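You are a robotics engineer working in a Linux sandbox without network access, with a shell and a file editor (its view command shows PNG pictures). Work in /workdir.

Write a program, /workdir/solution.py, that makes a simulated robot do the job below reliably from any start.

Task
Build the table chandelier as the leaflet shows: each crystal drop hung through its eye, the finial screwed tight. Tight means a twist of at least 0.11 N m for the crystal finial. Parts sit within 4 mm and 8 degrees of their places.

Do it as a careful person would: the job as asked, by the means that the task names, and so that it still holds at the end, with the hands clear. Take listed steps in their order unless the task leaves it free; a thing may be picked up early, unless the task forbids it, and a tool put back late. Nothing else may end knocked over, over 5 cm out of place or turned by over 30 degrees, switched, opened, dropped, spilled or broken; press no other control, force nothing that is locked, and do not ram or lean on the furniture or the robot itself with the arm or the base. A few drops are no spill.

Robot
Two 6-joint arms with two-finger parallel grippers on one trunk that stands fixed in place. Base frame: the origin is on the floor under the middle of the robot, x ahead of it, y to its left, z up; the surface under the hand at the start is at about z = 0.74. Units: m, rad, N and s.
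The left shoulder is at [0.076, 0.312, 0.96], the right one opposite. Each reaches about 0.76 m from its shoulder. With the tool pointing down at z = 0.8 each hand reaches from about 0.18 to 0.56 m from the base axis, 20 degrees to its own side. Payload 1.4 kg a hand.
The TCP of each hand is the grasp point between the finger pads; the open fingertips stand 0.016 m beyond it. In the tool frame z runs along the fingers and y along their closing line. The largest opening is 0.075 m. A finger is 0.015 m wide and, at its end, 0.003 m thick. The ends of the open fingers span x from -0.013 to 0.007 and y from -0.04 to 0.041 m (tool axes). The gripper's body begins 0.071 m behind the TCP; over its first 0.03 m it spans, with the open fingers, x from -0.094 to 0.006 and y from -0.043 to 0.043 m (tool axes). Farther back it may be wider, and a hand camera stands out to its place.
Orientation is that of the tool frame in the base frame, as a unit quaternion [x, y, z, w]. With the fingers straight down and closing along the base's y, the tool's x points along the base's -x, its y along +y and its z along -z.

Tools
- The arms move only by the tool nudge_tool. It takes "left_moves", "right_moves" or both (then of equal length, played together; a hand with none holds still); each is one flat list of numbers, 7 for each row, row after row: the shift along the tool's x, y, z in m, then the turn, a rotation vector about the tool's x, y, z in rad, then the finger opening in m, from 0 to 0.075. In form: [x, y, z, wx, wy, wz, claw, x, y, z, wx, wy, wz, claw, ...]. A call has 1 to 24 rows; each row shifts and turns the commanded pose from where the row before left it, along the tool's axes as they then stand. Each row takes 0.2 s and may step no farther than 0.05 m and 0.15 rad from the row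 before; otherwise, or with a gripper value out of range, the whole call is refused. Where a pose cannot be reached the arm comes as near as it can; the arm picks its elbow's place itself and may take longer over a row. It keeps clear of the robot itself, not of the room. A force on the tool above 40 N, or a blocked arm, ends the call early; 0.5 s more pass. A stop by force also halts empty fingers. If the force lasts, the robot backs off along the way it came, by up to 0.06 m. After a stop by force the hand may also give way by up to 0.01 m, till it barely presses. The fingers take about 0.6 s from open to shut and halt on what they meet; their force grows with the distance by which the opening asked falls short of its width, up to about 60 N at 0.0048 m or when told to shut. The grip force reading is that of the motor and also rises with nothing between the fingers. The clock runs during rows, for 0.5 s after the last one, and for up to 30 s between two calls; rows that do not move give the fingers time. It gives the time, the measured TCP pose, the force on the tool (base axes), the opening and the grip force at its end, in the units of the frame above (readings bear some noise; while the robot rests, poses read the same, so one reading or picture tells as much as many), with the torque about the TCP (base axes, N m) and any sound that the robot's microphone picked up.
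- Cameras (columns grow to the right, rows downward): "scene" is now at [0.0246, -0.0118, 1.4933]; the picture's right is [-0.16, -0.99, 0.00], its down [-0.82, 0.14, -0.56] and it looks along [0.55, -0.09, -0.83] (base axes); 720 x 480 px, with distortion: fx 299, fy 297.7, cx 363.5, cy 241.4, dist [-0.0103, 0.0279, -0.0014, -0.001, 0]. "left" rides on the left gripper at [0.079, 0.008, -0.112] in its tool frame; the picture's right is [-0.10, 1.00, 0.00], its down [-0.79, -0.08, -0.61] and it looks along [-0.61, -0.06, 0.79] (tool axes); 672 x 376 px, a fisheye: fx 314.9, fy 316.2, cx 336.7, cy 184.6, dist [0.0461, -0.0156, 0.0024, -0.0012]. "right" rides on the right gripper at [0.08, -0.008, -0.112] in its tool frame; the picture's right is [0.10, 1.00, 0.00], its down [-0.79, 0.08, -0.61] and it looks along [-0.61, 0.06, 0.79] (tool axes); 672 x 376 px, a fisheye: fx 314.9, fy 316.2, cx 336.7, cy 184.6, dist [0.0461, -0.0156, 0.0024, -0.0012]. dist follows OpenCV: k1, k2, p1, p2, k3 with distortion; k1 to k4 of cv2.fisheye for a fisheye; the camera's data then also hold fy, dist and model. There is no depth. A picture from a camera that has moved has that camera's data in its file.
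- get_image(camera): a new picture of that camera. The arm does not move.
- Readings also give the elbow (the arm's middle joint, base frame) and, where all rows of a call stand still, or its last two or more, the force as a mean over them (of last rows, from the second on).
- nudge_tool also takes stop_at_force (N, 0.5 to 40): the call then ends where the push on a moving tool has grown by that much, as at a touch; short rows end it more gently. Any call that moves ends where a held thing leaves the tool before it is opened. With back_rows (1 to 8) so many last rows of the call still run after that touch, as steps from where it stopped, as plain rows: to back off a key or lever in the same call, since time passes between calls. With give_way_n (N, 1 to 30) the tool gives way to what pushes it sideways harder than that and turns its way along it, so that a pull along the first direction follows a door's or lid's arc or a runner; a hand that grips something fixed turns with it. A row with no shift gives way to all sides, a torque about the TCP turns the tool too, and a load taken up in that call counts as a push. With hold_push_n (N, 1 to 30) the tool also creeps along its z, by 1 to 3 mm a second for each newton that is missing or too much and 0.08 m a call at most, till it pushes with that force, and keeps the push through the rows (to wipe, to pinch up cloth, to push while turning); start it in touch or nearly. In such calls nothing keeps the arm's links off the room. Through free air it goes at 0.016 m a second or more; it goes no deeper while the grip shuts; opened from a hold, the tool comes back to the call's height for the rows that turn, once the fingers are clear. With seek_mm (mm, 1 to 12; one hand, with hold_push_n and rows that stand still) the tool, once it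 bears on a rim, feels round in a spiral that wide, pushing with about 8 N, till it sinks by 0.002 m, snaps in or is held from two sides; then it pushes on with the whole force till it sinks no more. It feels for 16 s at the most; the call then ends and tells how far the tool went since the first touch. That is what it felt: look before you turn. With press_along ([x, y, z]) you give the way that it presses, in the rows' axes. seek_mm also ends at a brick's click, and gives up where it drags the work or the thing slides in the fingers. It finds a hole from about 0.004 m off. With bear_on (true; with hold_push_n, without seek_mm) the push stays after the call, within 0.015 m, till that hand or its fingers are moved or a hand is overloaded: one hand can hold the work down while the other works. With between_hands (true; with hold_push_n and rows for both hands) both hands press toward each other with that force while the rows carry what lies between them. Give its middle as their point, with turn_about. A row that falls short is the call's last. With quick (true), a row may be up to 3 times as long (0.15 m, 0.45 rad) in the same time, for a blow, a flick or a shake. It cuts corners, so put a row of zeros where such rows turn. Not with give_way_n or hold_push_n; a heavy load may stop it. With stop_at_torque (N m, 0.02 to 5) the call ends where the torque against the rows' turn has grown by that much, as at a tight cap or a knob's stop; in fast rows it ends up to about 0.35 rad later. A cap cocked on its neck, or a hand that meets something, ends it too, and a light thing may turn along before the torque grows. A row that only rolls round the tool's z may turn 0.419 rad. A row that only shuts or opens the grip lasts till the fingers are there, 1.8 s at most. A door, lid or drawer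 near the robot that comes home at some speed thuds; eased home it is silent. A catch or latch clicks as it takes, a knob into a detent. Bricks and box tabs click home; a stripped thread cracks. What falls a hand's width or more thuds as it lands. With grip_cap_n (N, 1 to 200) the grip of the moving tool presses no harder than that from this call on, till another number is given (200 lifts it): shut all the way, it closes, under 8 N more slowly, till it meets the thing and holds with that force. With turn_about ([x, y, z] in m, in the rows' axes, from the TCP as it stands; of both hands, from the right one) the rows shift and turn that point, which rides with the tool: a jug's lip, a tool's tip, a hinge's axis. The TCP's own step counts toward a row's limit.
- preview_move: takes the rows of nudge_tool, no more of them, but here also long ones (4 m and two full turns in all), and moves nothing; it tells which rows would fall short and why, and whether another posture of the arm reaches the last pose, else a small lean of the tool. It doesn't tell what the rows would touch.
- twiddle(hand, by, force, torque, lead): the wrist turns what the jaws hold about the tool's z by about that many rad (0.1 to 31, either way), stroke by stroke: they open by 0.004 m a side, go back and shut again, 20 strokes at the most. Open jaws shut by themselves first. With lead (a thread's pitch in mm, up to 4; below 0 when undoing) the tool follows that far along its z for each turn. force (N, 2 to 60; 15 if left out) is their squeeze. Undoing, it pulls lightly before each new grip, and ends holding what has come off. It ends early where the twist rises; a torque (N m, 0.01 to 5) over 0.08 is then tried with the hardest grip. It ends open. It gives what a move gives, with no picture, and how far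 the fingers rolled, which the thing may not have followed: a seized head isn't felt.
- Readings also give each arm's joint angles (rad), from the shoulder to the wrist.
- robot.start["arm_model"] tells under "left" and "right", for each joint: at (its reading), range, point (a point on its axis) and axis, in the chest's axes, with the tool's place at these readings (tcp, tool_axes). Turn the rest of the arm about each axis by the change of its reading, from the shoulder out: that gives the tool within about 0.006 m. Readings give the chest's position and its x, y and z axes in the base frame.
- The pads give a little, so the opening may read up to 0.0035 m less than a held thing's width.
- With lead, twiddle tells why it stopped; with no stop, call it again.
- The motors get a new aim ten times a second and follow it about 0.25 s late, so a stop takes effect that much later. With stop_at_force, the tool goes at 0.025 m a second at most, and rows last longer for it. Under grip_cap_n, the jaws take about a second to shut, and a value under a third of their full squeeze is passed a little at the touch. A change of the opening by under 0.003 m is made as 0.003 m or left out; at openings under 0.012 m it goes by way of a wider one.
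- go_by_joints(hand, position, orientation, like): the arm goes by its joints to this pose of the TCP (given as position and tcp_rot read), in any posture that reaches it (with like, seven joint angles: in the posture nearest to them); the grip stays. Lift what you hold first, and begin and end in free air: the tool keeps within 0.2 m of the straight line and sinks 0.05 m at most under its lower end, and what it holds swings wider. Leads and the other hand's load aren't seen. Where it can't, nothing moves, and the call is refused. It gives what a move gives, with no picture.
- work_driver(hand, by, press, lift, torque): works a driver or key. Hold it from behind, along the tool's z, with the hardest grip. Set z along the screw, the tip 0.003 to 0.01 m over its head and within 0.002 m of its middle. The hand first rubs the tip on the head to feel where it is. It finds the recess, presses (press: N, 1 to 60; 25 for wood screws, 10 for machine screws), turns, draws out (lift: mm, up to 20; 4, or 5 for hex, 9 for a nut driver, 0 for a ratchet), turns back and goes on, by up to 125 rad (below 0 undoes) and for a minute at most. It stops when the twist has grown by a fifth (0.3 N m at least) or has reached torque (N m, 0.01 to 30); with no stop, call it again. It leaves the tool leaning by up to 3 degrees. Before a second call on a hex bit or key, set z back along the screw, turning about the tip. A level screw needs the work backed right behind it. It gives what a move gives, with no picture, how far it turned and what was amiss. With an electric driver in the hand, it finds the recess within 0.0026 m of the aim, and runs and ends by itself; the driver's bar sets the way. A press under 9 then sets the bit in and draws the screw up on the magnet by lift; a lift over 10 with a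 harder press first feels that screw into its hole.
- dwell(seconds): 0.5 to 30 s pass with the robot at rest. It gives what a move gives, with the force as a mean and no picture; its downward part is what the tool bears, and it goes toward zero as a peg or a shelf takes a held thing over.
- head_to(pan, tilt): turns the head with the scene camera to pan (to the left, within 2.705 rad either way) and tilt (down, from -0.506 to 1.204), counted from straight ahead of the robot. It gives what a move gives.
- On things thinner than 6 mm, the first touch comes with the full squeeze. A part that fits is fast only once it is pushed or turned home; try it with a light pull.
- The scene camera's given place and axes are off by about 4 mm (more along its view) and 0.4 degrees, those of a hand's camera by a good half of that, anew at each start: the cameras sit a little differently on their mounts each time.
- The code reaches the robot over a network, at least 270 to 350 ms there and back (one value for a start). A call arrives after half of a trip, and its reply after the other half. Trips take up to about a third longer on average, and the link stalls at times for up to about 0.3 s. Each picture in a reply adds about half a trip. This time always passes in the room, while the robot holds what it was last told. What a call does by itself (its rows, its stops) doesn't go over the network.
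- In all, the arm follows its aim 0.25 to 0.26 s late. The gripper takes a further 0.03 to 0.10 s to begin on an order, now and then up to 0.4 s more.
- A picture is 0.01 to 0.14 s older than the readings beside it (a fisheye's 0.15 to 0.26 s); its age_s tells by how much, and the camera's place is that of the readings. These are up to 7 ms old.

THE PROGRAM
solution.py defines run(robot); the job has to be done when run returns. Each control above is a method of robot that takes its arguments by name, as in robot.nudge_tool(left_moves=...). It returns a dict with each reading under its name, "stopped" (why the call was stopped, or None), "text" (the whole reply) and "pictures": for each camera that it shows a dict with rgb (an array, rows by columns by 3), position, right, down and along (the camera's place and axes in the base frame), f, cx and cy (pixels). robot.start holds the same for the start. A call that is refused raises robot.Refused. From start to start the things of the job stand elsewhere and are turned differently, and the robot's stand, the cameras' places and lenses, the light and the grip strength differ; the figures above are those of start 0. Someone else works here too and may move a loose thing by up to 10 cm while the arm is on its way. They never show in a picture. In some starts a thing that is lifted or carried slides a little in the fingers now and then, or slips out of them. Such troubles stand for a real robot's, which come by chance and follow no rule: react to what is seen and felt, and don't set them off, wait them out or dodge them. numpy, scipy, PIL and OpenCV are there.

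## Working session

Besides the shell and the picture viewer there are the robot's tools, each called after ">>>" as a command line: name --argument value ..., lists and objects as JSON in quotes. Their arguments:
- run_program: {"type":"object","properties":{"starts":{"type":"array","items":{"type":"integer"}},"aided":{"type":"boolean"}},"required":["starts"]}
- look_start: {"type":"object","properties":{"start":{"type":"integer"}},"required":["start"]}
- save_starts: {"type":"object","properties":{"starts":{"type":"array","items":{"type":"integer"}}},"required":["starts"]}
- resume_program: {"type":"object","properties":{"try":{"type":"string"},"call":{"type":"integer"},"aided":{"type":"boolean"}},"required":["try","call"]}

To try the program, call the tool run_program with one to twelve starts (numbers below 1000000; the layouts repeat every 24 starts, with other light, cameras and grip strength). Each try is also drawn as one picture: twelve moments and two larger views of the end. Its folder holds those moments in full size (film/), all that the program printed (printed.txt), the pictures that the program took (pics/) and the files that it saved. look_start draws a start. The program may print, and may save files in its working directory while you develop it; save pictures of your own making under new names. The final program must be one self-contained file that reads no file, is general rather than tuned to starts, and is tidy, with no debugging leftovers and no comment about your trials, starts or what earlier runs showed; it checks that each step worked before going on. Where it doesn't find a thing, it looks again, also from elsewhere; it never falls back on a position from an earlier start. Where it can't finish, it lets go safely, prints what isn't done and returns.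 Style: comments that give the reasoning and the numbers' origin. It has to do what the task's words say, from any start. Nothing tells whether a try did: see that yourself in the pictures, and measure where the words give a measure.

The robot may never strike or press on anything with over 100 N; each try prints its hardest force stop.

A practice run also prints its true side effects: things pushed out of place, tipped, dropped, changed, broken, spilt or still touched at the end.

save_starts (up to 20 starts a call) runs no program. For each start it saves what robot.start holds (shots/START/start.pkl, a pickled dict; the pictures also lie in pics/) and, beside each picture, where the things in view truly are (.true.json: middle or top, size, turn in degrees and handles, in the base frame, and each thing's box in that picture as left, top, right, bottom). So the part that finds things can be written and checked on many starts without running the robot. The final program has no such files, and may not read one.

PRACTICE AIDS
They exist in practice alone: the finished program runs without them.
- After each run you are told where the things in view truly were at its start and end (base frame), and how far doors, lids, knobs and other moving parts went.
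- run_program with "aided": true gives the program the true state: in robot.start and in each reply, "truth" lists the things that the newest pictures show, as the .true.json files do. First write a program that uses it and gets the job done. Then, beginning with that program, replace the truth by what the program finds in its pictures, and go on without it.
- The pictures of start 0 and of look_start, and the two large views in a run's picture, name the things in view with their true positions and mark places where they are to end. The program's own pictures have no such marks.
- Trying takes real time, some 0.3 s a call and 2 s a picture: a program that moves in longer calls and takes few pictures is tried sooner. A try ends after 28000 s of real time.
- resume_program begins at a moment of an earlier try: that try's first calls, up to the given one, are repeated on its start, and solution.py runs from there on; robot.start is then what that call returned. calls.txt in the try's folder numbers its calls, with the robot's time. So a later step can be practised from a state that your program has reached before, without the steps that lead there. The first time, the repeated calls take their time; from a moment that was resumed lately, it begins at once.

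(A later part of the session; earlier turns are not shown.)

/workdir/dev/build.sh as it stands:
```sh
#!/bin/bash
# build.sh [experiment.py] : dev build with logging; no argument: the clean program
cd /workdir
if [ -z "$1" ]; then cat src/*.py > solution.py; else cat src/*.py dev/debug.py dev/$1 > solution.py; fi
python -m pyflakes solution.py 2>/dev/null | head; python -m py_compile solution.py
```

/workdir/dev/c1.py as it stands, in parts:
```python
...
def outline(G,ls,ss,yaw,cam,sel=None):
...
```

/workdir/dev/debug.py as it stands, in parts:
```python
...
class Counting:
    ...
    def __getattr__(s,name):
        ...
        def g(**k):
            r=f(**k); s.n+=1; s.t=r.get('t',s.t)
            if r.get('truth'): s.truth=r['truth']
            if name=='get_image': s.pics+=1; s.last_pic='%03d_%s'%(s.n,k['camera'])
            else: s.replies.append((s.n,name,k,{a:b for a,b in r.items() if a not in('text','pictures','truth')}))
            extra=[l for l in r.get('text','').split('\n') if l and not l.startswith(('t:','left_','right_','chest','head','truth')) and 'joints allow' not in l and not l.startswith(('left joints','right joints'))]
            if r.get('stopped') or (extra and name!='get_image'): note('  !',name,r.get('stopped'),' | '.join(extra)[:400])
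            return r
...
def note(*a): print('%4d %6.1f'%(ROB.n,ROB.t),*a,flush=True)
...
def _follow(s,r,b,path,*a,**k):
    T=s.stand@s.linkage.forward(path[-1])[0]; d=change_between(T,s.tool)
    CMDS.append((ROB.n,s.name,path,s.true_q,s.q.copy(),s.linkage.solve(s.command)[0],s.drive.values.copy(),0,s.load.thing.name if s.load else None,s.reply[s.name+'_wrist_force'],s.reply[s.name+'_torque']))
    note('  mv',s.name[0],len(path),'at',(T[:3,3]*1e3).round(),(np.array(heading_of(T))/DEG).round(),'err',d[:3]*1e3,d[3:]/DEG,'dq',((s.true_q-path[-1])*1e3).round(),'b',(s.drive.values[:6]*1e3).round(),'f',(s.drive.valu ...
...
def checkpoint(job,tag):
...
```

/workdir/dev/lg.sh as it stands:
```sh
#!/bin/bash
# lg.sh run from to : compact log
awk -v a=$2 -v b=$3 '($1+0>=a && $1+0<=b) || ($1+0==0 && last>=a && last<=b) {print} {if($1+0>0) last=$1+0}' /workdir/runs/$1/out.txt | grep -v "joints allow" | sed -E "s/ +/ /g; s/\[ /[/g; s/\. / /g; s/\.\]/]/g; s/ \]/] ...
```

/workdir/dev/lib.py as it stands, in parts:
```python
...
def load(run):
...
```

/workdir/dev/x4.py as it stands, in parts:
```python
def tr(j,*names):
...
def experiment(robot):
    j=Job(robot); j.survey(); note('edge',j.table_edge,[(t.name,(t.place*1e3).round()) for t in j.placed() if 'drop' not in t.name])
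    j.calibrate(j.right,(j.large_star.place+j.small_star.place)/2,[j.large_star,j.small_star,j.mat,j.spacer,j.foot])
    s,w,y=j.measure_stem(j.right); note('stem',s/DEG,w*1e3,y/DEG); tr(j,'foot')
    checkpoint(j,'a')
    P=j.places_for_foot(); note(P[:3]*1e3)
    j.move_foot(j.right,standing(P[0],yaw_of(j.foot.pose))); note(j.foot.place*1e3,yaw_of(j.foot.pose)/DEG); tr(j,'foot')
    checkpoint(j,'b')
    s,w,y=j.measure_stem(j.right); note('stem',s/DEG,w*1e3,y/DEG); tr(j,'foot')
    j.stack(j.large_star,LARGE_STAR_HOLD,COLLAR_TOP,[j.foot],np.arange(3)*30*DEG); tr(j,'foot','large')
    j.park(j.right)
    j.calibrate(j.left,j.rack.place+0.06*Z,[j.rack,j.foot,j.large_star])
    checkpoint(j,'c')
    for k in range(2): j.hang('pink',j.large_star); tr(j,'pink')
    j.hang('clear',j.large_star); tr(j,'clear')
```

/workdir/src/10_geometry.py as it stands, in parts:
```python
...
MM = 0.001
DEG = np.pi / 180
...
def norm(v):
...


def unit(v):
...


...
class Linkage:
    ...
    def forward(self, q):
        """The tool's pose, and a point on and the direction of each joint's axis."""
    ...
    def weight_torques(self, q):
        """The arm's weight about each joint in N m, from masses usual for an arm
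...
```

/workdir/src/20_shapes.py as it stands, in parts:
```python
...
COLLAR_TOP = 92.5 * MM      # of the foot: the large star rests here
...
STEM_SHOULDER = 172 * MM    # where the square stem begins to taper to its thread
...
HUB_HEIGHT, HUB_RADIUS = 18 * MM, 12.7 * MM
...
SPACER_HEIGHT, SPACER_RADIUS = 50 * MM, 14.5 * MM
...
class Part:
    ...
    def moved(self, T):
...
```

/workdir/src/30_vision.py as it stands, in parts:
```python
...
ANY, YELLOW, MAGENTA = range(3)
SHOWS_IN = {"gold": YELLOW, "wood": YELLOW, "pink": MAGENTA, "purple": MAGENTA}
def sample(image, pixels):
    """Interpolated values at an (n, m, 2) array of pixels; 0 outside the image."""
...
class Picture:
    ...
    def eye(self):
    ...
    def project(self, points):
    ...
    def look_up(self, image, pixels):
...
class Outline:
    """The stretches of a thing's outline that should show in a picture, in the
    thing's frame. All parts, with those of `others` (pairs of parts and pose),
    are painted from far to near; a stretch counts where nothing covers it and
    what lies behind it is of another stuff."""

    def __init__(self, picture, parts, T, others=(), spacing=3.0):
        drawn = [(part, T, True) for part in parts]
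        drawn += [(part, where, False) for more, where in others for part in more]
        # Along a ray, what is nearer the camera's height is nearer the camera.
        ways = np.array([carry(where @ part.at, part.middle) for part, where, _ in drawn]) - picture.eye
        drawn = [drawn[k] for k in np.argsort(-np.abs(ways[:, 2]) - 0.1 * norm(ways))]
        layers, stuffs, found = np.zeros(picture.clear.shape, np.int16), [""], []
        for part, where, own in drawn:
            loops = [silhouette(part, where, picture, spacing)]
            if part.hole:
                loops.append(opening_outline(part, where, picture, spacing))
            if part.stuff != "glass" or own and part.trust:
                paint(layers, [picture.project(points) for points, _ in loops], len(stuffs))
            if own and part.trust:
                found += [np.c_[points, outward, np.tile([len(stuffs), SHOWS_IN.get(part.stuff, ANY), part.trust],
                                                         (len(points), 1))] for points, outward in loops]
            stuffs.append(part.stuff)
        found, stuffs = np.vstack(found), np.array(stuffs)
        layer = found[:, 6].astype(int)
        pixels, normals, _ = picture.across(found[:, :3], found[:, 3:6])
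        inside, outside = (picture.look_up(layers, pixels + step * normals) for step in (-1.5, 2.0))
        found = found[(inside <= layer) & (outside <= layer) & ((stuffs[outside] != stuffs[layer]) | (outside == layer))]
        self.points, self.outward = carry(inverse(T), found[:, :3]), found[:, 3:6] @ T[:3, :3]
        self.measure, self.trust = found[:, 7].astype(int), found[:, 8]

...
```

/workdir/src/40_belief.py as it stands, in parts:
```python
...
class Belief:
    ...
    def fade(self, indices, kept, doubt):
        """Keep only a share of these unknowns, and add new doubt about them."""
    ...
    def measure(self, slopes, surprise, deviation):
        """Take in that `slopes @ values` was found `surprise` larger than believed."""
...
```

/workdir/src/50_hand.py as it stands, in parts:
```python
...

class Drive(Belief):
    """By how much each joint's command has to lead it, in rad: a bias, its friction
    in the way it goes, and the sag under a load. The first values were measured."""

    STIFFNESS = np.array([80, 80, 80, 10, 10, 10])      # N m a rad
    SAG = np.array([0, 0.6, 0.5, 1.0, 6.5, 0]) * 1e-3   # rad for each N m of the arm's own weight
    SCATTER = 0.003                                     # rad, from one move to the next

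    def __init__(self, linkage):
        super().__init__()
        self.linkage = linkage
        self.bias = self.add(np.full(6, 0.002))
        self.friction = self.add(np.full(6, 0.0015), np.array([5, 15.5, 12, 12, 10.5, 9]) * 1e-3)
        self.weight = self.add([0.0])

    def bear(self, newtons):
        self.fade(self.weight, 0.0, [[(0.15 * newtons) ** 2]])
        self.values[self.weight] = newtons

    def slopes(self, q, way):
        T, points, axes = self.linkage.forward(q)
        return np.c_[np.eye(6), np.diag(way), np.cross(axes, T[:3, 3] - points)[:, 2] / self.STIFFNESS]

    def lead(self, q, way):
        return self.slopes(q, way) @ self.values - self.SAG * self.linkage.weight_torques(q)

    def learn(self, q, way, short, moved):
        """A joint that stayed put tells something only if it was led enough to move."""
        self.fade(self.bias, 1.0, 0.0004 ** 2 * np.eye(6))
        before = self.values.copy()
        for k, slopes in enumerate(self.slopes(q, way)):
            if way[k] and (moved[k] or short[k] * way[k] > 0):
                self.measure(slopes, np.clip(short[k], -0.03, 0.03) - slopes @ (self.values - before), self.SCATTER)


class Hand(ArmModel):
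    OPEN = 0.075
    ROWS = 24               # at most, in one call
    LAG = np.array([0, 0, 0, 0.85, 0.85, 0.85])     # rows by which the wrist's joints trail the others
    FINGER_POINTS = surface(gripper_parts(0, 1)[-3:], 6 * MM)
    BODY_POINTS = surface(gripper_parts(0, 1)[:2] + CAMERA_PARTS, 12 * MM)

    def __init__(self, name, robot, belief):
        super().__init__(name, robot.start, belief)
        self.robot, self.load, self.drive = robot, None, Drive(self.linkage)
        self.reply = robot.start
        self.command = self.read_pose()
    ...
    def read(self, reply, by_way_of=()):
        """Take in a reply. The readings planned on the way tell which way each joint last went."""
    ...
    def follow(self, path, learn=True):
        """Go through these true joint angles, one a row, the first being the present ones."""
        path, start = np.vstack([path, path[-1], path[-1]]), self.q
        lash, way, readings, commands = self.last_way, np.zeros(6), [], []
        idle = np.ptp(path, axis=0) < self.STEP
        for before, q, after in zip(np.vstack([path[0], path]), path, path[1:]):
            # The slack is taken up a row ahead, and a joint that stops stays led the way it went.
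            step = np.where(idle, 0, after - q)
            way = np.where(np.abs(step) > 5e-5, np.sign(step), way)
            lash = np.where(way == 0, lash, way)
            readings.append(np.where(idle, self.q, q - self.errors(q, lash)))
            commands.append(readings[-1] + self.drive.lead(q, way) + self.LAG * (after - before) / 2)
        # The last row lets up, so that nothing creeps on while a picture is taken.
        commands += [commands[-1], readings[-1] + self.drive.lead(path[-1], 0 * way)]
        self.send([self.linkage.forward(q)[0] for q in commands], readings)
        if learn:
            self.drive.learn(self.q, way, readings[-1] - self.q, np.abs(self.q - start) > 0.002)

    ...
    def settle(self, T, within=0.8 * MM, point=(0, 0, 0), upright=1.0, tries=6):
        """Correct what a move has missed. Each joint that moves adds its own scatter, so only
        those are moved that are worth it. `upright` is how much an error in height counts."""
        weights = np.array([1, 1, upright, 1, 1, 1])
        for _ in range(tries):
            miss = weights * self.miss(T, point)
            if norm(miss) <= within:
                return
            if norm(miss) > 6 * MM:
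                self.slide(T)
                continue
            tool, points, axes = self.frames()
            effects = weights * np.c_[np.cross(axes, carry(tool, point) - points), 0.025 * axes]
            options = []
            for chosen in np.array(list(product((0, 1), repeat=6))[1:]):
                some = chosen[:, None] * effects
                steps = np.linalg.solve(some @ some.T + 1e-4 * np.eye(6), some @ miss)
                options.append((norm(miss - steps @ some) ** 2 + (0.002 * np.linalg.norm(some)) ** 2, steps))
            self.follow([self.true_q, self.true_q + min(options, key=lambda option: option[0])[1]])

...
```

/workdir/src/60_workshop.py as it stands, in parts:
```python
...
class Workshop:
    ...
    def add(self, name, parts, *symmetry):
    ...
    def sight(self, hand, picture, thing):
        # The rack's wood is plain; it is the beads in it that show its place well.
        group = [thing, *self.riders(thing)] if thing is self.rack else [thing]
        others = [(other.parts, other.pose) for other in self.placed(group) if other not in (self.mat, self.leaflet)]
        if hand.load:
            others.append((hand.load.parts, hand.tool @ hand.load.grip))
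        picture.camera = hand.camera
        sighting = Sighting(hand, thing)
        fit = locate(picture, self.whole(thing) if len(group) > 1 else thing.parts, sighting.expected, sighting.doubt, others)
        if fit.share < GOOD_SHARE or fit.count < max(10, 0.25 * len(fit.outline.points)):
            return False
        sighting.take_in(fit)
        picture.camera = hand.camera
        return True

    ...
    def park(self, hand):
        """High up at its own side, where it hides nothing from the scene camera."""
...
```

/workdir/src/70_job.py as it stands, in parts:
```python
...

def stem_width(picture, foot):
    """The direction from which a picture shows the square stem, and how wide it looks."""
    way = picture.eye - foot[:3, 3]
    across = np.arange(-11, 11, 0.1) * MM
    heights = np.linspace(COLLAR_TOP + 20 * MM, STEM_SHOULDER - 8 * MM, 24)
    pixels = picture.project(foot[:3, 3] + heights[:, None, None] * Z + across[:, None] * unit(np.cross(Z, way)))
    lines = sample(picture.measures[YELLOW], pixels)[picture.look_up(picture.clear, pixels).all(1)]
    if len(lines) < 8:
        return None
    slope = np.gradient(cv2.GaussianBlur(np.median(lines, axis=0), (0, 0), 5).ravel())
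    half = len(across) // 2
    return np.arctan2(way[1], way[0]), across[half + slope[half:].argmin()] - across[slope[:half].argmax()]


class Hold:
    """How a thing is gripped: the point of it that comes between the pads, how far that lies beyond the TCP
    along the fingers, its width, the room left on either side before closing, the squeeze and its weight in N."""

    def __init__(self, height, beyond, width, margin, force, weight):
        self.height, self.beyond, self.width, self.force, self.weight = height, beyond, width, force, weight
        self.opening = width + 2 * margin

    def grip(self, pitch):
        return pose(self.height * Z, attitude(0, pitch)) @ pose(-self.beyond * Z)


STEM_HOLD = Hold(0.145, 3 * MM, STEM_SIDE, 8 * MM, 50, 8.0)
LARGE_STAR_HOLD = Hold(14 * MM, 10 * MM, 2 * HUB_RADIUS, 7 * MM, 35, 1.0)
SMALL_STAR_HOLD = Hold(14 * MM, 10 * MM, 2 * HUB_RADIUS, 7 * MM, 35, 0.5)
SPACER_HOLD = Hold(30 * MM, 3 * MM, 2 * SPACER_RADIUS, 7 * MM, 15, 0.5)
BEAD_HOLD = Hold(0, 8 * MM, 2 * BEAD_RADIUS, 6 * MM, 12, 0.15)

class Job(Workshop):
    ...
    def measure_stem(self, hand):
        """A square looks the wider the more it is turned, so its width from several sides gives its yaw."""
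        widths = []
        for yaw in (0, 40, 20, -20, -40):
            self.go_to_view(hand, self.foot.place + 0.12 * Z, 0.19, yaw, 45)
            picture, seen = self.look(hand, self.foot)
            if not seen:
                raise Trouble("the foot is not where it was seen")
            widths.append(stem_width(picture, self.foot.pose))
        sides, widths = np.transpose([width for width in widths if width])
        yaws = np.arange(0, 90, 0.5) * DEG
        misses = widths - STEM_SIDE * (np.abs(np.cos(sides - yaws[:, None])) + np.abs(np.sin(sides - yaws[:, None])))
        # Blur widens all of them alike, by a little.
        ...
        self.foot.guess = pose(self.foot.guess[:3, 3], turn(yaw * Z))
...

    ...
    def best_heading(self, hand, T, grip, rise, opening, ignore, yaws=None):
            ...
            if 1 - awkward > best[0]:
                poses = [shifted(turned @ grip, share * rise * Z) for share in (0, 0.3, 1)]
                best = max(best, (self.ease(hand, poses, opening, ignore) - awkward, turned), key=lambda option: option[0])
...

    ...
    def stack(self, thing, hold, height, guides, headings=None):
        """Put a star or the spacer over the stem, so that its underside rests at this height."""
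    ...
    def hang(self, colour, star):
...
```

View /workdir/view/a.png

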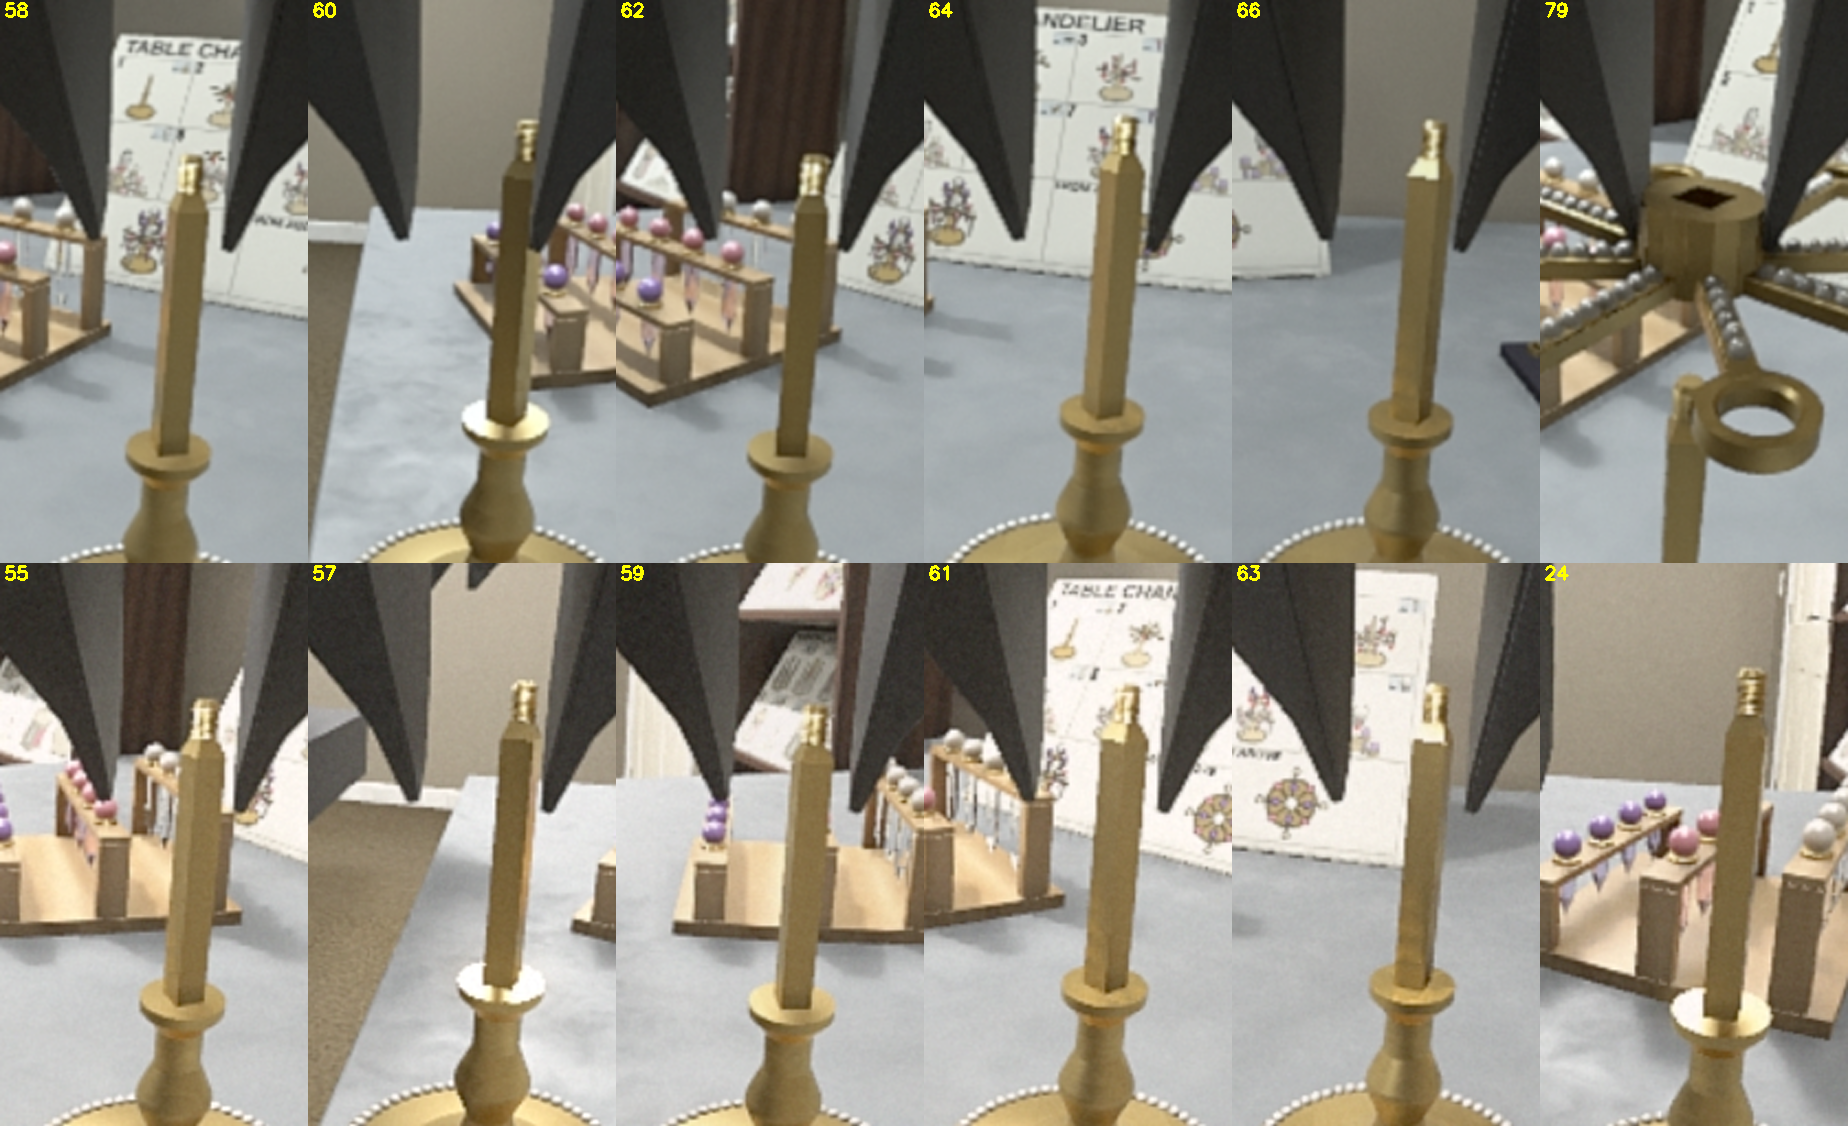

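```bash
cd /workdir; python - <<'E'
def sub(p,*pairs):
    s=open(p).read()
    for a,b in zip(pairs[::2],pairs[1::2]):
        assert s.count(a)==1,(p,a,s.count(a)); s=s.replace(a,b)
    open(p,'w').write(s)
open('dev/sub.py','w').write('''def sub(p,*pairs):
    s=open(p).read()
    for a,b in zip(pairs[::2],pairs[1::2]):
        assert s.count(a)==1,(p,a,s.count(a)); s=s.replace(a,b)
    open(p,'w').write(s)
def between(p,a,b,new):
    s=open(p).read(); i=s.index(a); j=s.index(b,i) if b else len(s); open(p,'w').write(s[:i]+new+s[j:])
''')
exec(open('dev/sub.py').read())
between('src/50_hand.py','class Drive(','class Hand(','''class Drive(Belief):
    """By how much each joint's command has to lead it, in rad: a bias, its friction
    in the way it goes, and the sag under a load. The first values were measured."""

    STIFFNESS = np.array([80, 80, 80, 10, 10, 10])      # N m a rad
    SAG = np.array([0, 0.5, 0.6, 0, 7, 0]) * 1e-3       # rad for each N m of the arm's own weight
    BINDING = np.array([0, 1.6, 1.1, 4, 0, 0]) * 1e-3   # rad more of friction for each N m that a joint bears

    def __init__(self, linkage):
        super().__init__()
        self.linkage = linkage
        self.bias = self.add(np.full(6, 0.0015))
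        self.friction = self.add(np.full(6, 0.0015), np.array([5.5, 8.5, 6.2, 8, 10, 8.5]) * 1e-3)
        self.weight = self.add([0.0])

    def bear(self, newtons):
        self.fade(self.weight, 0.0, [[(0.1 * newtons) ** 2]])
        self.values[self.weight] = newtons

    def jacobian(self, q):
        T, points, axes = self.linkage.forward(q)
        return np.c_[np.cross(axes, T[:3, 3] - points), axes].T

    def scatter(self, q):
        """Each move misses by 0.7 mm at the tool and 0.0015 rad in each joint. These are the joints' shares of it."""
        return np.c_[0.7 * MM * np.linalg.inv(self.jacobian(q))[:, :3], 0.0015 * np.eye(6)]

    def slopes(self, q, way):
        return np.c_[np.eye(6), np.diag(way), self.jacobian(q)[2] / self.STIFFNESS]

    def lead(self, q, way):
        own, slopes = self.linkage.weight_torques(q), self.slopes(q, way)
        borne = own + self.values[self.weight] * slopes[:, -1] * self.STIFFNESS
        return slopes @ self.values - self.SAG * own + self.BINDING * np.abs(borne) * way

    def learn(self, q, way, short, moved, last_step):
        """A joint that stayed put tells something only if it was led enough to move; one that came in fast, little."""
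        self.fade(self.bias, 1.0, 0.0002 ** 2 * np.eye(6))
        before, deviations = self.values.copy(), np.hypot(norm(self.scatter(q)), 0.1 * last_step)
        for k, slopes in enumerate(self.slopes(q, way)):
            if way[k] and (moved[k] or short[k] * way[k] > 0):
                self.measure(slopes, np.clip(short[k], -0.02, 0.02) - slopes @ (self.values - before), deviations[k])


''')
sub('src/50_hand.py',"0.85, 0.85, 0.85","0.7, 0.7, 0.6",
"np.abs(self.q - start) > 0.002)","np.abs(self.q - start) > 0.002, path[-3] - path[-4])",
"            options = []\n            for chosen","            options, scatter = [], self.drive.scatter(self.q)\n            for chosen",
"(0.002 * np.linalg.norm(some)) ** 2","np.sum((some.T @ scatter) ** 2)")
sub('dev/debug.py',"s.drive.values.copy(),0,","s.drive.values.copy(),getattr(s,'_used',0),","and 'joints allow' not in l and not l.startswith(('left joints','right joints'))","and 'joints allow' not in l")
sub('src/30_vision.py',"            stuffs.append(part.stuff)","            stuffs.append(str(SHOWS_IN.get(part.stuff, part.stuff)))","what lies behind it is of another stuff.","what lies behind it is of another colour.")
sub('src/60_workshop.py',"max(10, 0.25 * len(fit.outline.points))","max(10, 0.15 * len(fit.outline.points))")
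between('src/70_job.py','def stem_width(','class Hold','''def stem_width(picture, foot):
    """The direction from which a picture shows the square stem, and how wide it looks
    at those heights where nothing yellow stands behind it; None if there are too few."""
    way = picture.eye - foot[:3, 3]
    across = np.arange(-11, 11, 0.1) * MM
    heights = np.linspace(COLLAR_TOP + 10 * MM, STEM_SHOULDER - 4 * MM, 40)
    pixels = picture.project(foot[:3, 3] + heights[:, None, None] * Z + across[:, None] * unit(np.cross(Z, way)))
    lines = sample(picture.measures[YELLOW], pixels)
    beside = np.maximum(lines[:, :25].max(1), lines[:, -25:].max(1))
    lines = lines[picture.look_up(picture.clear, pixels).all(1) & (beside < 0.45 * np.median(lines[:, 85:135], axis=1))]
    if len(lines) < 4:
        return None
    slope = np.gradient(cv2.GaussianBlur(np.median(lines, axis=0), (0, 0), 5).ravel())
    half = len(across) // 2
    return np.arctan2(way[1], way[0]), across[half + slope[half:].argmin()] - across[slope[:half].argmax()]


''')
sub('src/70_job.py',"for yaw in (0, 40, 20, -20, -40):","for yaw in (30, 15, 0, -15, -30, -45):",
"BEAD_HOLD = Hold(0, 8 * MM,","BEAD_HOLD = Hold(0, 11 * MM,","50, 8.0)","50, 7.2)","35, 1.0)","35, 0.95)",
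"for share in (0, 0.3, 1)]","for share in (0.1, 0.4, 1)]")
sub('dev/x4.py',"    s,w,y=j.measure_stem(j.right); note('stem',s/DEG,w*1e3,y/DEG); tr(j,'foot')\n    j.stack","    j.stack",
"""    for k in range(2): j.hang('pink',j.large_star); tr(j,'pink')
    j.hang('clear',j.large_star); tr(j,'clear')
""","""    for c in ('pink','clear'):
        for k in range(4): j.hang(c,j.large_star); tr(j,c); checkpoint(j,c+str(k))
    j.park(j.left)
    j.stack(j.spacer,SPACER_HOLD,COLLAR_TOP+HUB_HEIGHT,[j.large_star,j.foot]); tr(j,'spacer'); checkpoint(j,'d')
    j.stack(j.small_star,SMALL_STAR_HOLD,COLLAR_TOP+HUB_HEIGHT+SPACER_HEIGHT,[j.large_star,j.foot],np.arange(3)*30*DEG); tr(j,'small'); 
    j.park(j.right); checkpoint(j,'e')
    for k in range(4): j.hang('purple',j.small_star); tr(j,'purple'); checkpoint(j,'purple'+str(k))
    j.park(j.left); checkpoint(j,'f')
""")
E
grep -n "extra=" dev/debug.py; dev/build.sh x4.py
```

```text
14:            extra=[l for l in r.get('text','').split('\n') if l and not l.startswith(('t:','left_','right_','chest','head','truth')) and 'joints allow' not in l]
```

>>> run_program --starts '[8,4,19]' --aided true

```text
start 8: the program ran to its end; ended at 316 s after 152 calls; force stops 0; side effects: none; picture: runs/014_start8/film.png
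truly, at the start (base frame, m): chandelier foot middle [0.468, 0.005, 0.835], turned -15.0 degrees; large star middle [0.503, -0.228, 0.759], turned -26.0 degrees; crystal spacer middle [0.447, -0.343, 0.775], turned -71.0 degrees; small star middle [0.374, -0.254, 0.759], turned -26.0 degrees; clear crystal drop middle [0.589, 0.294, 0.804], turned -114.0 degrees; clear crystal drop middle [0.571, 0.253, 0.804], turned -114.0 degrees; clear crystal drop middle [0.553, 0.213, 0.804], turned -114.0 degrees; clear crystal drop middle [0.535, 0.173, 0.804], turned -114.0 degrees; pink crystal drop middle [0.521, 0.324, 0.796], turned -114.0 degrees; pink crystal drop middle [0.503, 0.284, 0.796], turned -114.0 degrees; pink crystal drop middle [0.485, 0.244, 0.796], turned -114.0 degrees; pink crystal drop middle [0.467, 0.204, 0.796], turned -114.0 degrees; purple crystal drop middle [0.452, 0.355, 0.788], turned -114.0 degrees; purple crystal drop middle [0.434, 0.315, 0.788], turned -114.0 degrees; purple crystal drop middle [0.416, 0.275, 0.788], turned -114.0 degrees; purple crystal drop middle [0.398, 0.235, 0.788], turned -114.0 degrees
truly, at the end (base frame, m): chandelier foot middle [0.317, -0.037, 0.835], turned -14.0 degrees; large star middle [0.317, -0.037, 0.844], turned -14.0 degrees; crystal spacer middle [0.447, -0.343, 0.775], turned -71.0 degrees; small star middle [0.374, -0.254, 0.759], turned -26.0 degrees; clear crystal drop middle [0.589, 0.294, 0.804], turned -114.0 degrees; clear crystal drop middle [0.571, 0.254, 0.804], turned -114.0 degrees; pink crystal drop middle [0.345, -0.084, 0.824], turned -160.0 degrees; pink crystal drop middle [0.29, 0.009, 0.824], turned -153.0 degrees; crystal finial middle [0.388, -0.364, 0.769], turned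 -71.0 degrees; star stand middle [0.458, -0.267, 0.749], turned -71.0 degrees; drop stand middle [0.493, 0.264, 0.784], turned -114.0 degrees
END Trouble('the pink drop is not where it was seen') calls 152 pics 53 t 315.5 cpu 31

start 4: the program ran to its end; ended at 427 s after 206 calls; force stops 0; side effects: cd pink1 is still touched; picture: runs/014_start4/film.png
truly, at the start (base frame, m): chandelier foot middle [0.593, 0.012, 0.835], turned -127.0 degrees; large star middle [0.616, -0.249, 0.759], turned -41.0 degrees; crystal spacer middle [0.533, -0.346, 0.775], turned -86.0 degrees; small star middle [0.485, -0.241, 0.759], turned -41.0 degrees; clear crystal drop middle [0.613, 0.345, 0.804], turned -79.0 degrees; clear crystal drop middle [0.621, 0.302, 0.804], turned -79.0 degrees; clear crystal drop middle [0.63, 0.258, 0.804], turned -79.0 degrees; clear crystal drop middle [0.638, 0.215, 0.804], turned -79.0 degrees; pink crystal drop middle [0.54, 0.331, 0.796], turned -79.0 degrees; pink crystal drop middle [0.548, 0.288, 0.796], turned -79.0 degrees; pink crystal drop middle [0.556, 0.245, 0.796], turned -79.0 degrees; pink crystal drop middle [0.564, 0.201, 0.796], turned -79.0 degrees; purple crystal drop middle [0.466, 0.317, 0.788], turned -79.0 degrees; purple crystal drop middle [0.474, 0.274, 0.788], turned -79.0 degrees; purple crystal drop middle [0.482, 0.231, 0.788], turned -79.0 degrees; purple crystal drop middle [0.49, 0.188, 0.788], turned -79.0 degrees
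truly, at the end (base frame, m): chandelier foot middle [0.414, -0.058, 0.835], turned -127.0 degrees; large star middle [0.414, -0.058, 0.844], turned -31.0 degrees; crystal spacer middle [0.533, -0.346, 0.775], turned -86.0 degrees; small star middle [0.485, -0.241, 0.759], turned -41.0 degrees; pink crystal drop middle [0.472, -0.059, 0.834], turned -146.0 degrees; pink crystal drop middle [0.362, -0.072, 0.824], turned -89.0 degrees; pink crystal drop middle [0.401, -0.006, 0.824], turned -134.0 degrees; purple crystal drop middle [0.481, 0.231, 0.788], turned -79.0 degrees; purple crystal drop middle [0.489, 0.188, 0.788], turned -79.0 degrees; crystal finial middle [0.446, -0.44, 0.753], turned 179.0 degrees; star stand middle [0.562, -0.275, 0.749], turned -86.0 degrees; drop stand middle [0.551, 0.266, 0.784], turned -79.0 degrees
END Trouble('the pink drop does not go down') calls 206 pics 60 t 426.7 cpu 35

start 19: the program ran to its end; ended at 182 s after 84 calls; force stops 0; side effects: cd large is still touched; cd foot is still touched; picture: runs/014_start19/film.png
truly, at the start (base frame, m): chandelier foot middle [0.534, -0.054, 0.835], turned -105.0 degrees; large star middle [0.593, -0.278, 0.759], turned -38.0 degrees; crystal spacer middle [0.514, -0.378, 0.775], turned -83.0 degrees; small star middle [0.462, -0.275, 0.759], turned -38.0 degrees; clear crystal drop middle [0.557, 0.27, 0.804], turned -83.0 degrees; clear crystal drop middle [0.562, 0.226, 0.804], turned -83.0 degrees; clear crystal drop middle [0.567, 0.182, 0.804], turned -83.0 degrees; clear crystal drop middle [0.572, 0.138, 0.804], turned -83.0 degrees; pink crystal drop middle [0.482, 0.261, 0.796], turned -83.0 degrees; pink crystal drop middle [0.487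, 0.217, 0.796], turned -83.0 degrees; pink crystal drop middle [0.492, 0.173, 0.796], turned -83.0 degrees; pink crystal drop middle [0.498, 0.13, 0.796], turned -83.0 degrees; purple crystal drop middle [0.408, 0.252, 0.788], turned -83.0 degrees; purple crystal drop middle [0.413, 0.208, 0.788], turned -83.0 degrees; purple crystal drop middle [0.418, 0.164, 0.788], turned -83.0 degrees; purple crystal drop middle [0.423, 0.121, 0.788], turned -83.0 degrees
truly, at the end (base frame, m): chandelier foot middle [0.415, -0.053, 0.835], turned -105.0 degrees; large star middle [0.415, -0.052, 0.848], turned -15.0 degrees; crystal spacer middle [0.514, -0.378, 0.775], turned -83.0 degrees; small star middle [0.462, -0.275, 0.759], turned -38.0 degrees; clear crystal drop middle [0.557, 0.27, 0.804], turned -83.0 degrees; clear crystal drop middle [0.562, 0.226, 0.804], turned -83.0 degrees; clear crystal drop middle [0.567, 0.182, 0.804], turned -83.0 degrees; clear crystal drop middle [0.572, 0.138, 0.804], turned -83.0 degrees; pink crystal drop middle [0.482, 0.261, 0.796], turned -83.0 degrees; pink crystal drop middle [0.487, 0.217, 0.796], turned -83.0 degrees; pink crystal drop middle [0.492, 0.173, 0.796], turned -83.0 degrees; pink crystal drop middle [0.498, 0.13, 0.796], turned -83.0 degrees; purple crystal drop middle [0.408, 0.252, 0.788], turned -83.0 degrees; purple crystal drop middle [0.413, 0.208, 0.788], turned -83.0 degrees; purple crystal drop middle [0.418, 0.164, 0.788], turned -83.0 degrees; purple crystal drop middle [0.423, 0.121, 0.788], turned -83.0 degrees
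END Trouble('the large star does not go down') calls 84 pics 28 t 181.8 cpu 24
```

```bash
cd /workdir; dev/lg.sh 014_start8 109 160 | grep -v '^ *File\|^ *[~^]\|^    '| head -75
```

```text
 109 237.8 mv l 12 at [388 80 960] [-34 20] err [-0.2 -1.6 0.5] [-0.3 0.1 -0.2] w 0.15
 110 241.3 mv l 10 at [289 8 935] [-52 20] err [-1.5 0 -5.3] [0.4 1 -0.3] w 0.15
 111 241.3 see 111_left large star 0.86 166/193 sd [1.2 1.5 1.4] d [0.8 1.6 3.2] [-0.4 -0.1 -0.2]
 111 241.3 see 111_left foot 0.88 71/99 sd [0.7 0.7 0.6] d [-0.3 -0.7 -0.4] [-0.2 0.2 -0]
 111 241.3 see 111_left see_load 0.95 20/39 sd [0.7 0.8 1] d [-0.3 -0.1 0.1] [0 0.1 0]
 112 243.8 mv l 2 at [290 7 919] [-52 19] err [-0.4 -0.2 0.1] [-0.2 0.1 -0] w 0.15
 113 243.8 see 113_left large star 0.88 173/198 sd [0.6 0.6 0.6] d [-0.1 -0.2 0.6] [-0.1 0 0]
 113 243.8 see 113_left foot 0.93 88/124 sd [0.6 0.6 0.5] d [-0.1 -0.3 -0.2] [-0.1 0.1 0]
 113 243.8 see 113_left see_load 0.82 18/39 sd [0.7 0.8 1] d [-0.2 0 0.1] [0.1 0.1 0]
 114 246.3 mv l 2 at [290 8 914] [-52 19] err [-0.3 0.5 1] [0 -0.1 -0.1] w 0.15
 115 248.2 mv l 2 at [289 8 915] [-52 20] err [0.1 0 0] [0 0 -0.1] w 0.15
 116 250.1 mv l 2 at [289 8 915] [-52 20] err [0.1 0 0] [0 0 -0.1] w 0.15
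 117 251.9 mv l 2 at [289 8 915] [-52 20] err [0.1 0 0] [0 0 -0.1] w 0.15
 118 253.8 mv l 2 at [289 8 915] [-52 20] err [0.1 0 0] [0 0 -0.1] w 0.15
 119 255.7 mv l 2 at [289 8 915] [-52 20] err [0.1 -0.6 0.5] [-0.1 0 -0] w 0.15
 120 258.1 mv l 5 at [290 9 895] [-52 20] err [0.3 0.1 0.7] [-0.1 0 0.1] w 0.15
 120 258.1 lag 36.50000000000001 [-0.3 0 -0.7 0 0 -0.1]
 122 261.7 mv l 8 at [290 9 859] [-52 20] err [0.3 0.1 1.5] [-0.1 -0.1 0] w 0.15
 122 261.7 lag 0.0 [-0.5 0 -1.5 0 0 -0]
 124 264.3 mv l 3 at [290 9 857] [-52 20] err [0.7 -0.5 2.4] [-0.1 -0.1 0.1] w 0.15
 124 264.3 seat [-0.8 0.6 -0.4 0.1 0 -0.1]
 126 266.6 claw l (0.0294,) -> 0.0297 0.1
 127 269.5 mv l 7 at [291 9 904] [-52 20] err [0.6 -0.3 1.5] [-0.2 -0.1 -0.1] w 0.00
 128 269.5 see 128_left large star 0.70 136/217 sd [1 1.1 1.1] d [-0.9 -0.5 -0.2] [0.2 -0.2 -0.6]
 128 269.5 see 128_left foot 0.96 116/144 sd [0.6 0.6 0.5] d [-0.1 0.2 -0.3] [-0.1 0.2 0.1]
 128 269.5 see 128_left pink drop 1.00 32/32 sd [0.7 0.7 0.6] d [0.8 0.3 0.3] [0 0 0]
 128 269.5 truth [('pink c', [521.0, 324.0, 796.0], -114.0, 0), ('pink c', [503.0, 284.0, 796.0], -114.0, 0), ('pink c', [485.0, 244.0, 796.0], -114.0, 0), ('pink c', [290.0, 9.0, 824.0], -153.0, 0)]
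 128 269.5 == checkpoint pink0
 128 269.5 plan pink drop 1.0 [16.4 20]
 129 271.4 claw l (0.0294,) -> 0.0297 0.1
 130 275.7 mv l 13 at [485 242 868] [-8 20] err [-1.5 -0.1 0.9] [0.3 0.2 -0.1] w 0.00
 131 275.7 see 131_left rack 0.74 363/892 sd [1.1 1 0.9] d [-0.4 0.6 -0.2] [0 0 0.1]
 131 275.7 see 131_left pink drop 1.00 33/33 sd [0.7 0.7 0.5] d [-0.1 0 -0] [0 0 0]
 132 279.1 mv l 6 at [484 242 833] [-8 20] err [0.5 -0.5 1.3] [0 -0.1 0] w 0.00
 133 279.1 see 133_left pink drop 0.97 38/39 sd [0.8 0.6 0.7] d [-0.4 0.6 -0.6] [0 0.1 0]
 134 281.5 mv l 2 at [485 242 833] [-8 20] err [0.1 -0.5 0.5] [-0.2 -0.1 -0] w 0.00
 135 283.9 claw l (0, 12) -> 0.0167 11.2
 136 287.5 mv l 10 at [485 242 900] [-8 20] err [0.4 0.6 -1] [0 0.1 0.1] w 0.15
 137 287.5 see 137_left see_load 0.91 20/39 sd [1 0.5 1] d [0.2 0.1 -0.5] [0 0.1 0]
 138 292.6 mv l 14 at [447 51 961] [-33 20] err [0.5 0.3 0] [-0.2 0.1 -0] w 0.15
 139 296.6 mv l 13 at [347 -83 936] [-53 20] err [-0.7 0.1 0.7] [0 0 -0.1] w 0.15
 140 296.6 see 140_left large star 0.99 89/311 sd [1.1 1.1 1.2] d [0.3 -0.7 1.5] [-0.1 -0.3 -0.5]
 140 296.6 see 140_left foot 0.77 33/172 sd [0.6 0.6 0.5] d [0.5 1.3 -0.4] [0 0 0.2]
 140 296.6 see 140_left see_load 0.95 21/39 sd [0.7 0.9 1] d [-0.1 0.1 -0.1] [0 0 0]
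 141 299.1 mv l 2 at [348 -84 919] [-53 19] err [-0.5 0.7 0.8] [0 0 -0] w 0.15
 142 299.1 see 142_left large star 0.98 92/271 sd [0.5 0.5 0.6] d [-0.1 -0.1 0.2] [0 -0.1 -0.2]
 142 299.1 see 142_left foot 0.79 44/168 sd [0.5 0.6 0.5] d [0.3 0.9 -0.3] [0 0 0.1]
 142 299.1 see 142_left see_load 1.00 22/39 sd [0.7 0.9 1] d [0.3 0.2 0] [0 0 -0]
 143 301.6 mv l 2 at [348 -84 915] [-53 19] err [0.1 0 -0.2] [0 -0.1 -0.1] w 0.15
 144 304.1 mv l 5 at [347 -83 896] [-53 20] err [1 -0.5 -0.9] [0 -0.1 -0] w 0.15
 144 304.1 lag 36.50000000000001 [-1.1 0.4 0.9 0 0 0]
 146 307.7 mv l 8 at [347 -83 859] [-53 20] err [0.5 -0.1 0.3] [0 -0.2 -0] w 0.15
 146 307.7 lag 0.0 [-0.8 0.1 -0.3 0 0.1 0]
 148 310.3 mv l 3 at [347 -83 857] [-53 20] err [0.4 0.1 1.5] [0 -0.2 -0] w 0.15
 148 310.3 seat [-0.6 -0.1 0.5 0 0.1 0]
 150 312.6 claw l (0.0294,) -> 0.0297 0.1
 151 315.5 mv l 7 at [347 -84 904] [-53 20] err [1.1 -0.7 0.8] [-0.2 -0.1 -0] w 0.00
 152 315.5 see 152_left large star 0.87 104/311 sd [0.9 0.9 0.8] d [-1.6 -0.9 0.1] [0 0.1 -0.2]
 152 315.5 see 152_left foot 0.67 56/181 sd [0.5 0.6 0.5] d [-0.2 0.2 -0.1] [0 0 0]
 152 315.5 see 152_left pink drop 0.00 0/0 sd [0.7 0.7 0.6] d [-0.4 1.5 -1.2] [0 0 0]
Traceback (most recent call last):
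<run_path>.Trouble: the pink drop is not where it was seen
```

```bash
cd /workdir; dev/lg.sh 014_start4 185 260 | head -34; dev/lg.sh 014_start19 70 90 | head -24
```

```text
 185 383.2 mv l 2 at [541 296 833] [0 30] err [0 0.1 -0] [0.1 0 -0.1] w 0.00
 186 385.1 mv l 2 at [541 296 833] [0 30] err [0 0 0] [0 0 -0] w 0.00
 187 386.9 mv l 2 at [541 296 833] [0 30] err [0.2 0 0.7] [0 -0.1 -0.1] w 0.00
 188 389.2 claw l (0, 12) -> 0.0166 13.0
 189 392.7 mv l 10 at [541 298 900] [0 30] err [0.3 0.3 0.6] [-0.1 0 0.1] w 0.15
 190 392.7 see 190_left see_load 0.76 16/38 sd [1 0.5 1] d [-0.5 -0.1 -0.8] [0 0 -0]
 191 397.8 mv l 14 at [536 126 941] [-35 29] err [1.4 0.9 0.4] [0 0.2 0.3] w 0.15
 192 401.7 mv l 12 at [466 -39 937] [-70 30] err [1.6 1.8 1.5] [0 0.2 0.3] w 0.15
 193 401.7 see 193_left large star 0.35 47/244 sd [1.1 1 1.1] d [0.9 0.6 0.6] [0 -0.1 0.2]
 193 401.7 see 193_left foot 0.97 57/97 sd [1.3 1.2 1.1] d [0.4 -1 1] [-0.1 -0.1 0.1]
 193 401.7 see 193_left see_load 0.81 17/38 sd [0.6 1 1] d [0.1 -0.4 0.8] [0.1 0 0]
 194 404.7 mv l 4 at [466 -39 919] [-70 30] err [0.8 0.3 -1.1] [0.1 0 0] w 0.15
 195 404.7 see 195_left large star 0.30 40/235 sd [0.7 0.8 0.8] d [0.7 0.6 0.1] [0 0 0.2]
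 195 404.7 see 195_left foot 0.93 65/128 sd [0.9 0.9 0.8] d [0 -0.5 0.6] [-0.1 0 0.2]
 195 404.7 see 195_left see_load 0.86 18/38 sd [0.6 1 1] d [0 0.5 -0] [0.1 0 -0]
 196 407.3 mv l 2 at [466 -39 917] [-70 30] err [0.2 0.3 -0] [0.1 0 0.2] w 0.15
 197 409.2 mv l 2 at [466 -39 917] [-70 30] err [0.1 0.2 0.1] [-0.2 0.2 0.1] w 0.15
 198 411.1 mv l 2 at [467 -39 917] [-70 30] err [-0.1 0 0] [0 0.1 0.1] w 0.15
 199 412.9 mv l 2 at [467 -39 917] [-70 30] err [0.6 0.7 0] [0 0 0.1] w 0.15
 200 414.8 mv l 2 at [467 -39 918] [-70 30] err [-0.2 -0.2 0] [-0.1 0.1 0] w 0.15
 201 416.6 mv l 2 at [467 -39 918] [-71 30] err [0.3 -0.4 1.3] [-0.1 -0.1 0.1] w 0.15
 202 419.3 mv l 6 at [466 -39 896] [-70 30] err [8 -9.1 10.3] [-2.5 -1.7 -0.2] w 0.15
 202 419.3 lag 36.50000000000001 [-10.1 12.4 -10.7 1.1 0.7 0.1]
 204 423.5 mv l 11 at [466 -39 859] [-70 30] err [6.5 -12.8 8.3] [-2.4 -2.5 -0.9] w 0.15
 204 423.5 lag 0.0 [-9.6 15.9 -8.7 1.1 1.1 0.4]
 206 426.7 mv l 6 at [466 -39 857] [-70 30] err [6.9 -11.9 9.1] [-2.3 -2.3 -0.7] w 0.15
 206 426.7 seat [-9.8 14.9 -7.5 1 1 0.3]
Traceback (most recent call last):
 File "solution.py", line 1584, in run
 try: experiment(ROB)
 ~~~~~~~~~~^^^^^
 File "solution.py", line 1604, in experiment
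 for k in range(4): j.hang(c,j.large_star); tr(j,c); checkpoint(j,c+str(k))
 ~~~~~~^^^^^^^^^^^^^^^^
Traceback (most recent call last):
 File "solution.py", line 1584, in run
 try: experiment(ROB)
 ~~~~~~~~~~^^^^^
 File "solution.py", line 1599, in experiment
 j.stack(j.large_star,LARGE_STAR_HOLD,COLLAR_TOP,[j.foot],np.arange(3)*30*DEG); tr(j,'foot','large')
```

```bash
cd /workdir; dev/lg.sh 014_start4 86 184 | grep "large star\|lag\|seat\|plan\|truth" | cut -c1-130; python dev/v.py 014_start4 195 203 s=1.4; cp view/a.png view/b.png;  python dev/v.py 014_start8 113 152 s=1.4; python -c "
import cv2,numpy as np
cv2.imwrite('/workdir/view/a.png',np.vstack([cv2.imread('/workdir/view/b.png'),cv2.imread('/workdir/view/a.png')]))"
```

```text
 87 189.0 lag 85.49999999999999 [-0.5 0.4 1.2 0 -0.1 -0]
 89 191.8 lag 71.50000000000001 [0.5 0.3 2.8 0 -0.1 0.1]
 91 196.6 lag 0.0 [-0.1 0.7 -2.4 0 0 0]
 93 199.2 seat [-0.5 0.5 -1.7 0 0 0]
 97 204.4 see 097_right large star 0.92 205/312 sd [1 0.8 0.7] d [0.2 0.1 0.8] [-0.1 0.1 -0.2]
 97 204.4 truth [('chande', [414.0, -58.0, 835.0], -127.0, 0)]
 97 204.4 truth [('large ', [415.0, -58.0, 844.0], -37.0, 0)]
 102 218.1 see 102_left large star 0.60 35/106 sd [0.9 1.7 1.3] d [0.4 -0.5 0.6] [-0.1 -0.1 0.1]
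 105 225.4 see 105_left large star 0.00 0/232 sd [1 1.2 1.1] d [0 0 0] [0 0 0]
 107 230.5 see 107_left large star 0.00 0/214 sd [1.1 1.2 1] d [0 0 0] [0 0 0]
 109 235.5 see 109_left large star 0.87 34/39 sd [0.7 1.1 0.7] d [-0.2 -0.1 0.1] [0 -0.1 -0.1]
 111 239.8 see 111_left large star 0.85 22/73 sd [0.7 1 0.7] d [0.2 -0.1 0.3] [0 0 0]
 113 244.8 see 113_left large star 0.83 5/94 sd [0.7 0.9 0.7] d [-0.2 -0.1 0.2] [0 0 -0]
 113 244.8 plan pink drop 0.9214601836602552 [-20.7 20]
 131 280.3 see 131_left large star 0.86 163/199 sd [1.3 1.5 1.5] d [0.8 -0.1 4.1] [-0.6 -0.1 0.1]
 133 282.8 see 133_left large star 0.87 162/208 sd [0.6 0.6 0.8] d [-0.2 -0.3 1] [-0.1 0 -0.1]
 135 287.8 lag 36.50000000000001 [0.5 -0.6 0.7 -0.1 -0.1 -0]
 137 291.4 lag 0.0 [-0.9 -0.7 -4.4 0 0 -0.1]
 139 294.0 seat [1.3 0 -2.8 0 -0.1 0]
 143 299.2 see 143_left large star 0.89 162/213 sd [1 1 1.1] d [-0.9 0.1 -0.2] [-0.1 0.3 0.2]
 143 299.2 truth [('pink c', [540.0, 331.0, 796.0], -79.0, 0), ('pink c', [548.0, 288.0, 796.0], -79.0, 0), ('pink c', [556.0, 245
 143 299.2 plan pink drop 0.8914601836602551 [-16 25]
 157 331.0 see 157_left large star 0.89 132/168 sd [1.1 1.2 1.2] d [1.4 0.7 0.8] [-0.1 0 0.3]
 160 335.5 see 160_left large star 0.90 133/163 sd [0.6 0.7 0.8] d [0.3 -0.5 0.7] [-0.1 -0.1 0.1]
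 167 350.3 lag 36.50000000000001 [0.4 0 0.3 0 0 -0]
 169 353.9 lag 0.0 [-0.2 0.7 -0.6 0 0 0]
 171 356.5 seat [0.7 0.9 0.5 0 0 0.1]
 175 361.7 see 175_left large star 0.47 80/181 sd [0.9 1 1] d [1.1 -0.2 0.3] [-0.3 0.1 0.3]
 175 361.7 truth [('pink c', [539.0, 331.0, 796.0], -80.0, 0), ('pink c', [547.0, 288.0, 796.0], -80.0, 0), ('pink c', [361.0, -68
 175 361.7 plan pink drop 0.6215624628556541 [-11 30]
```

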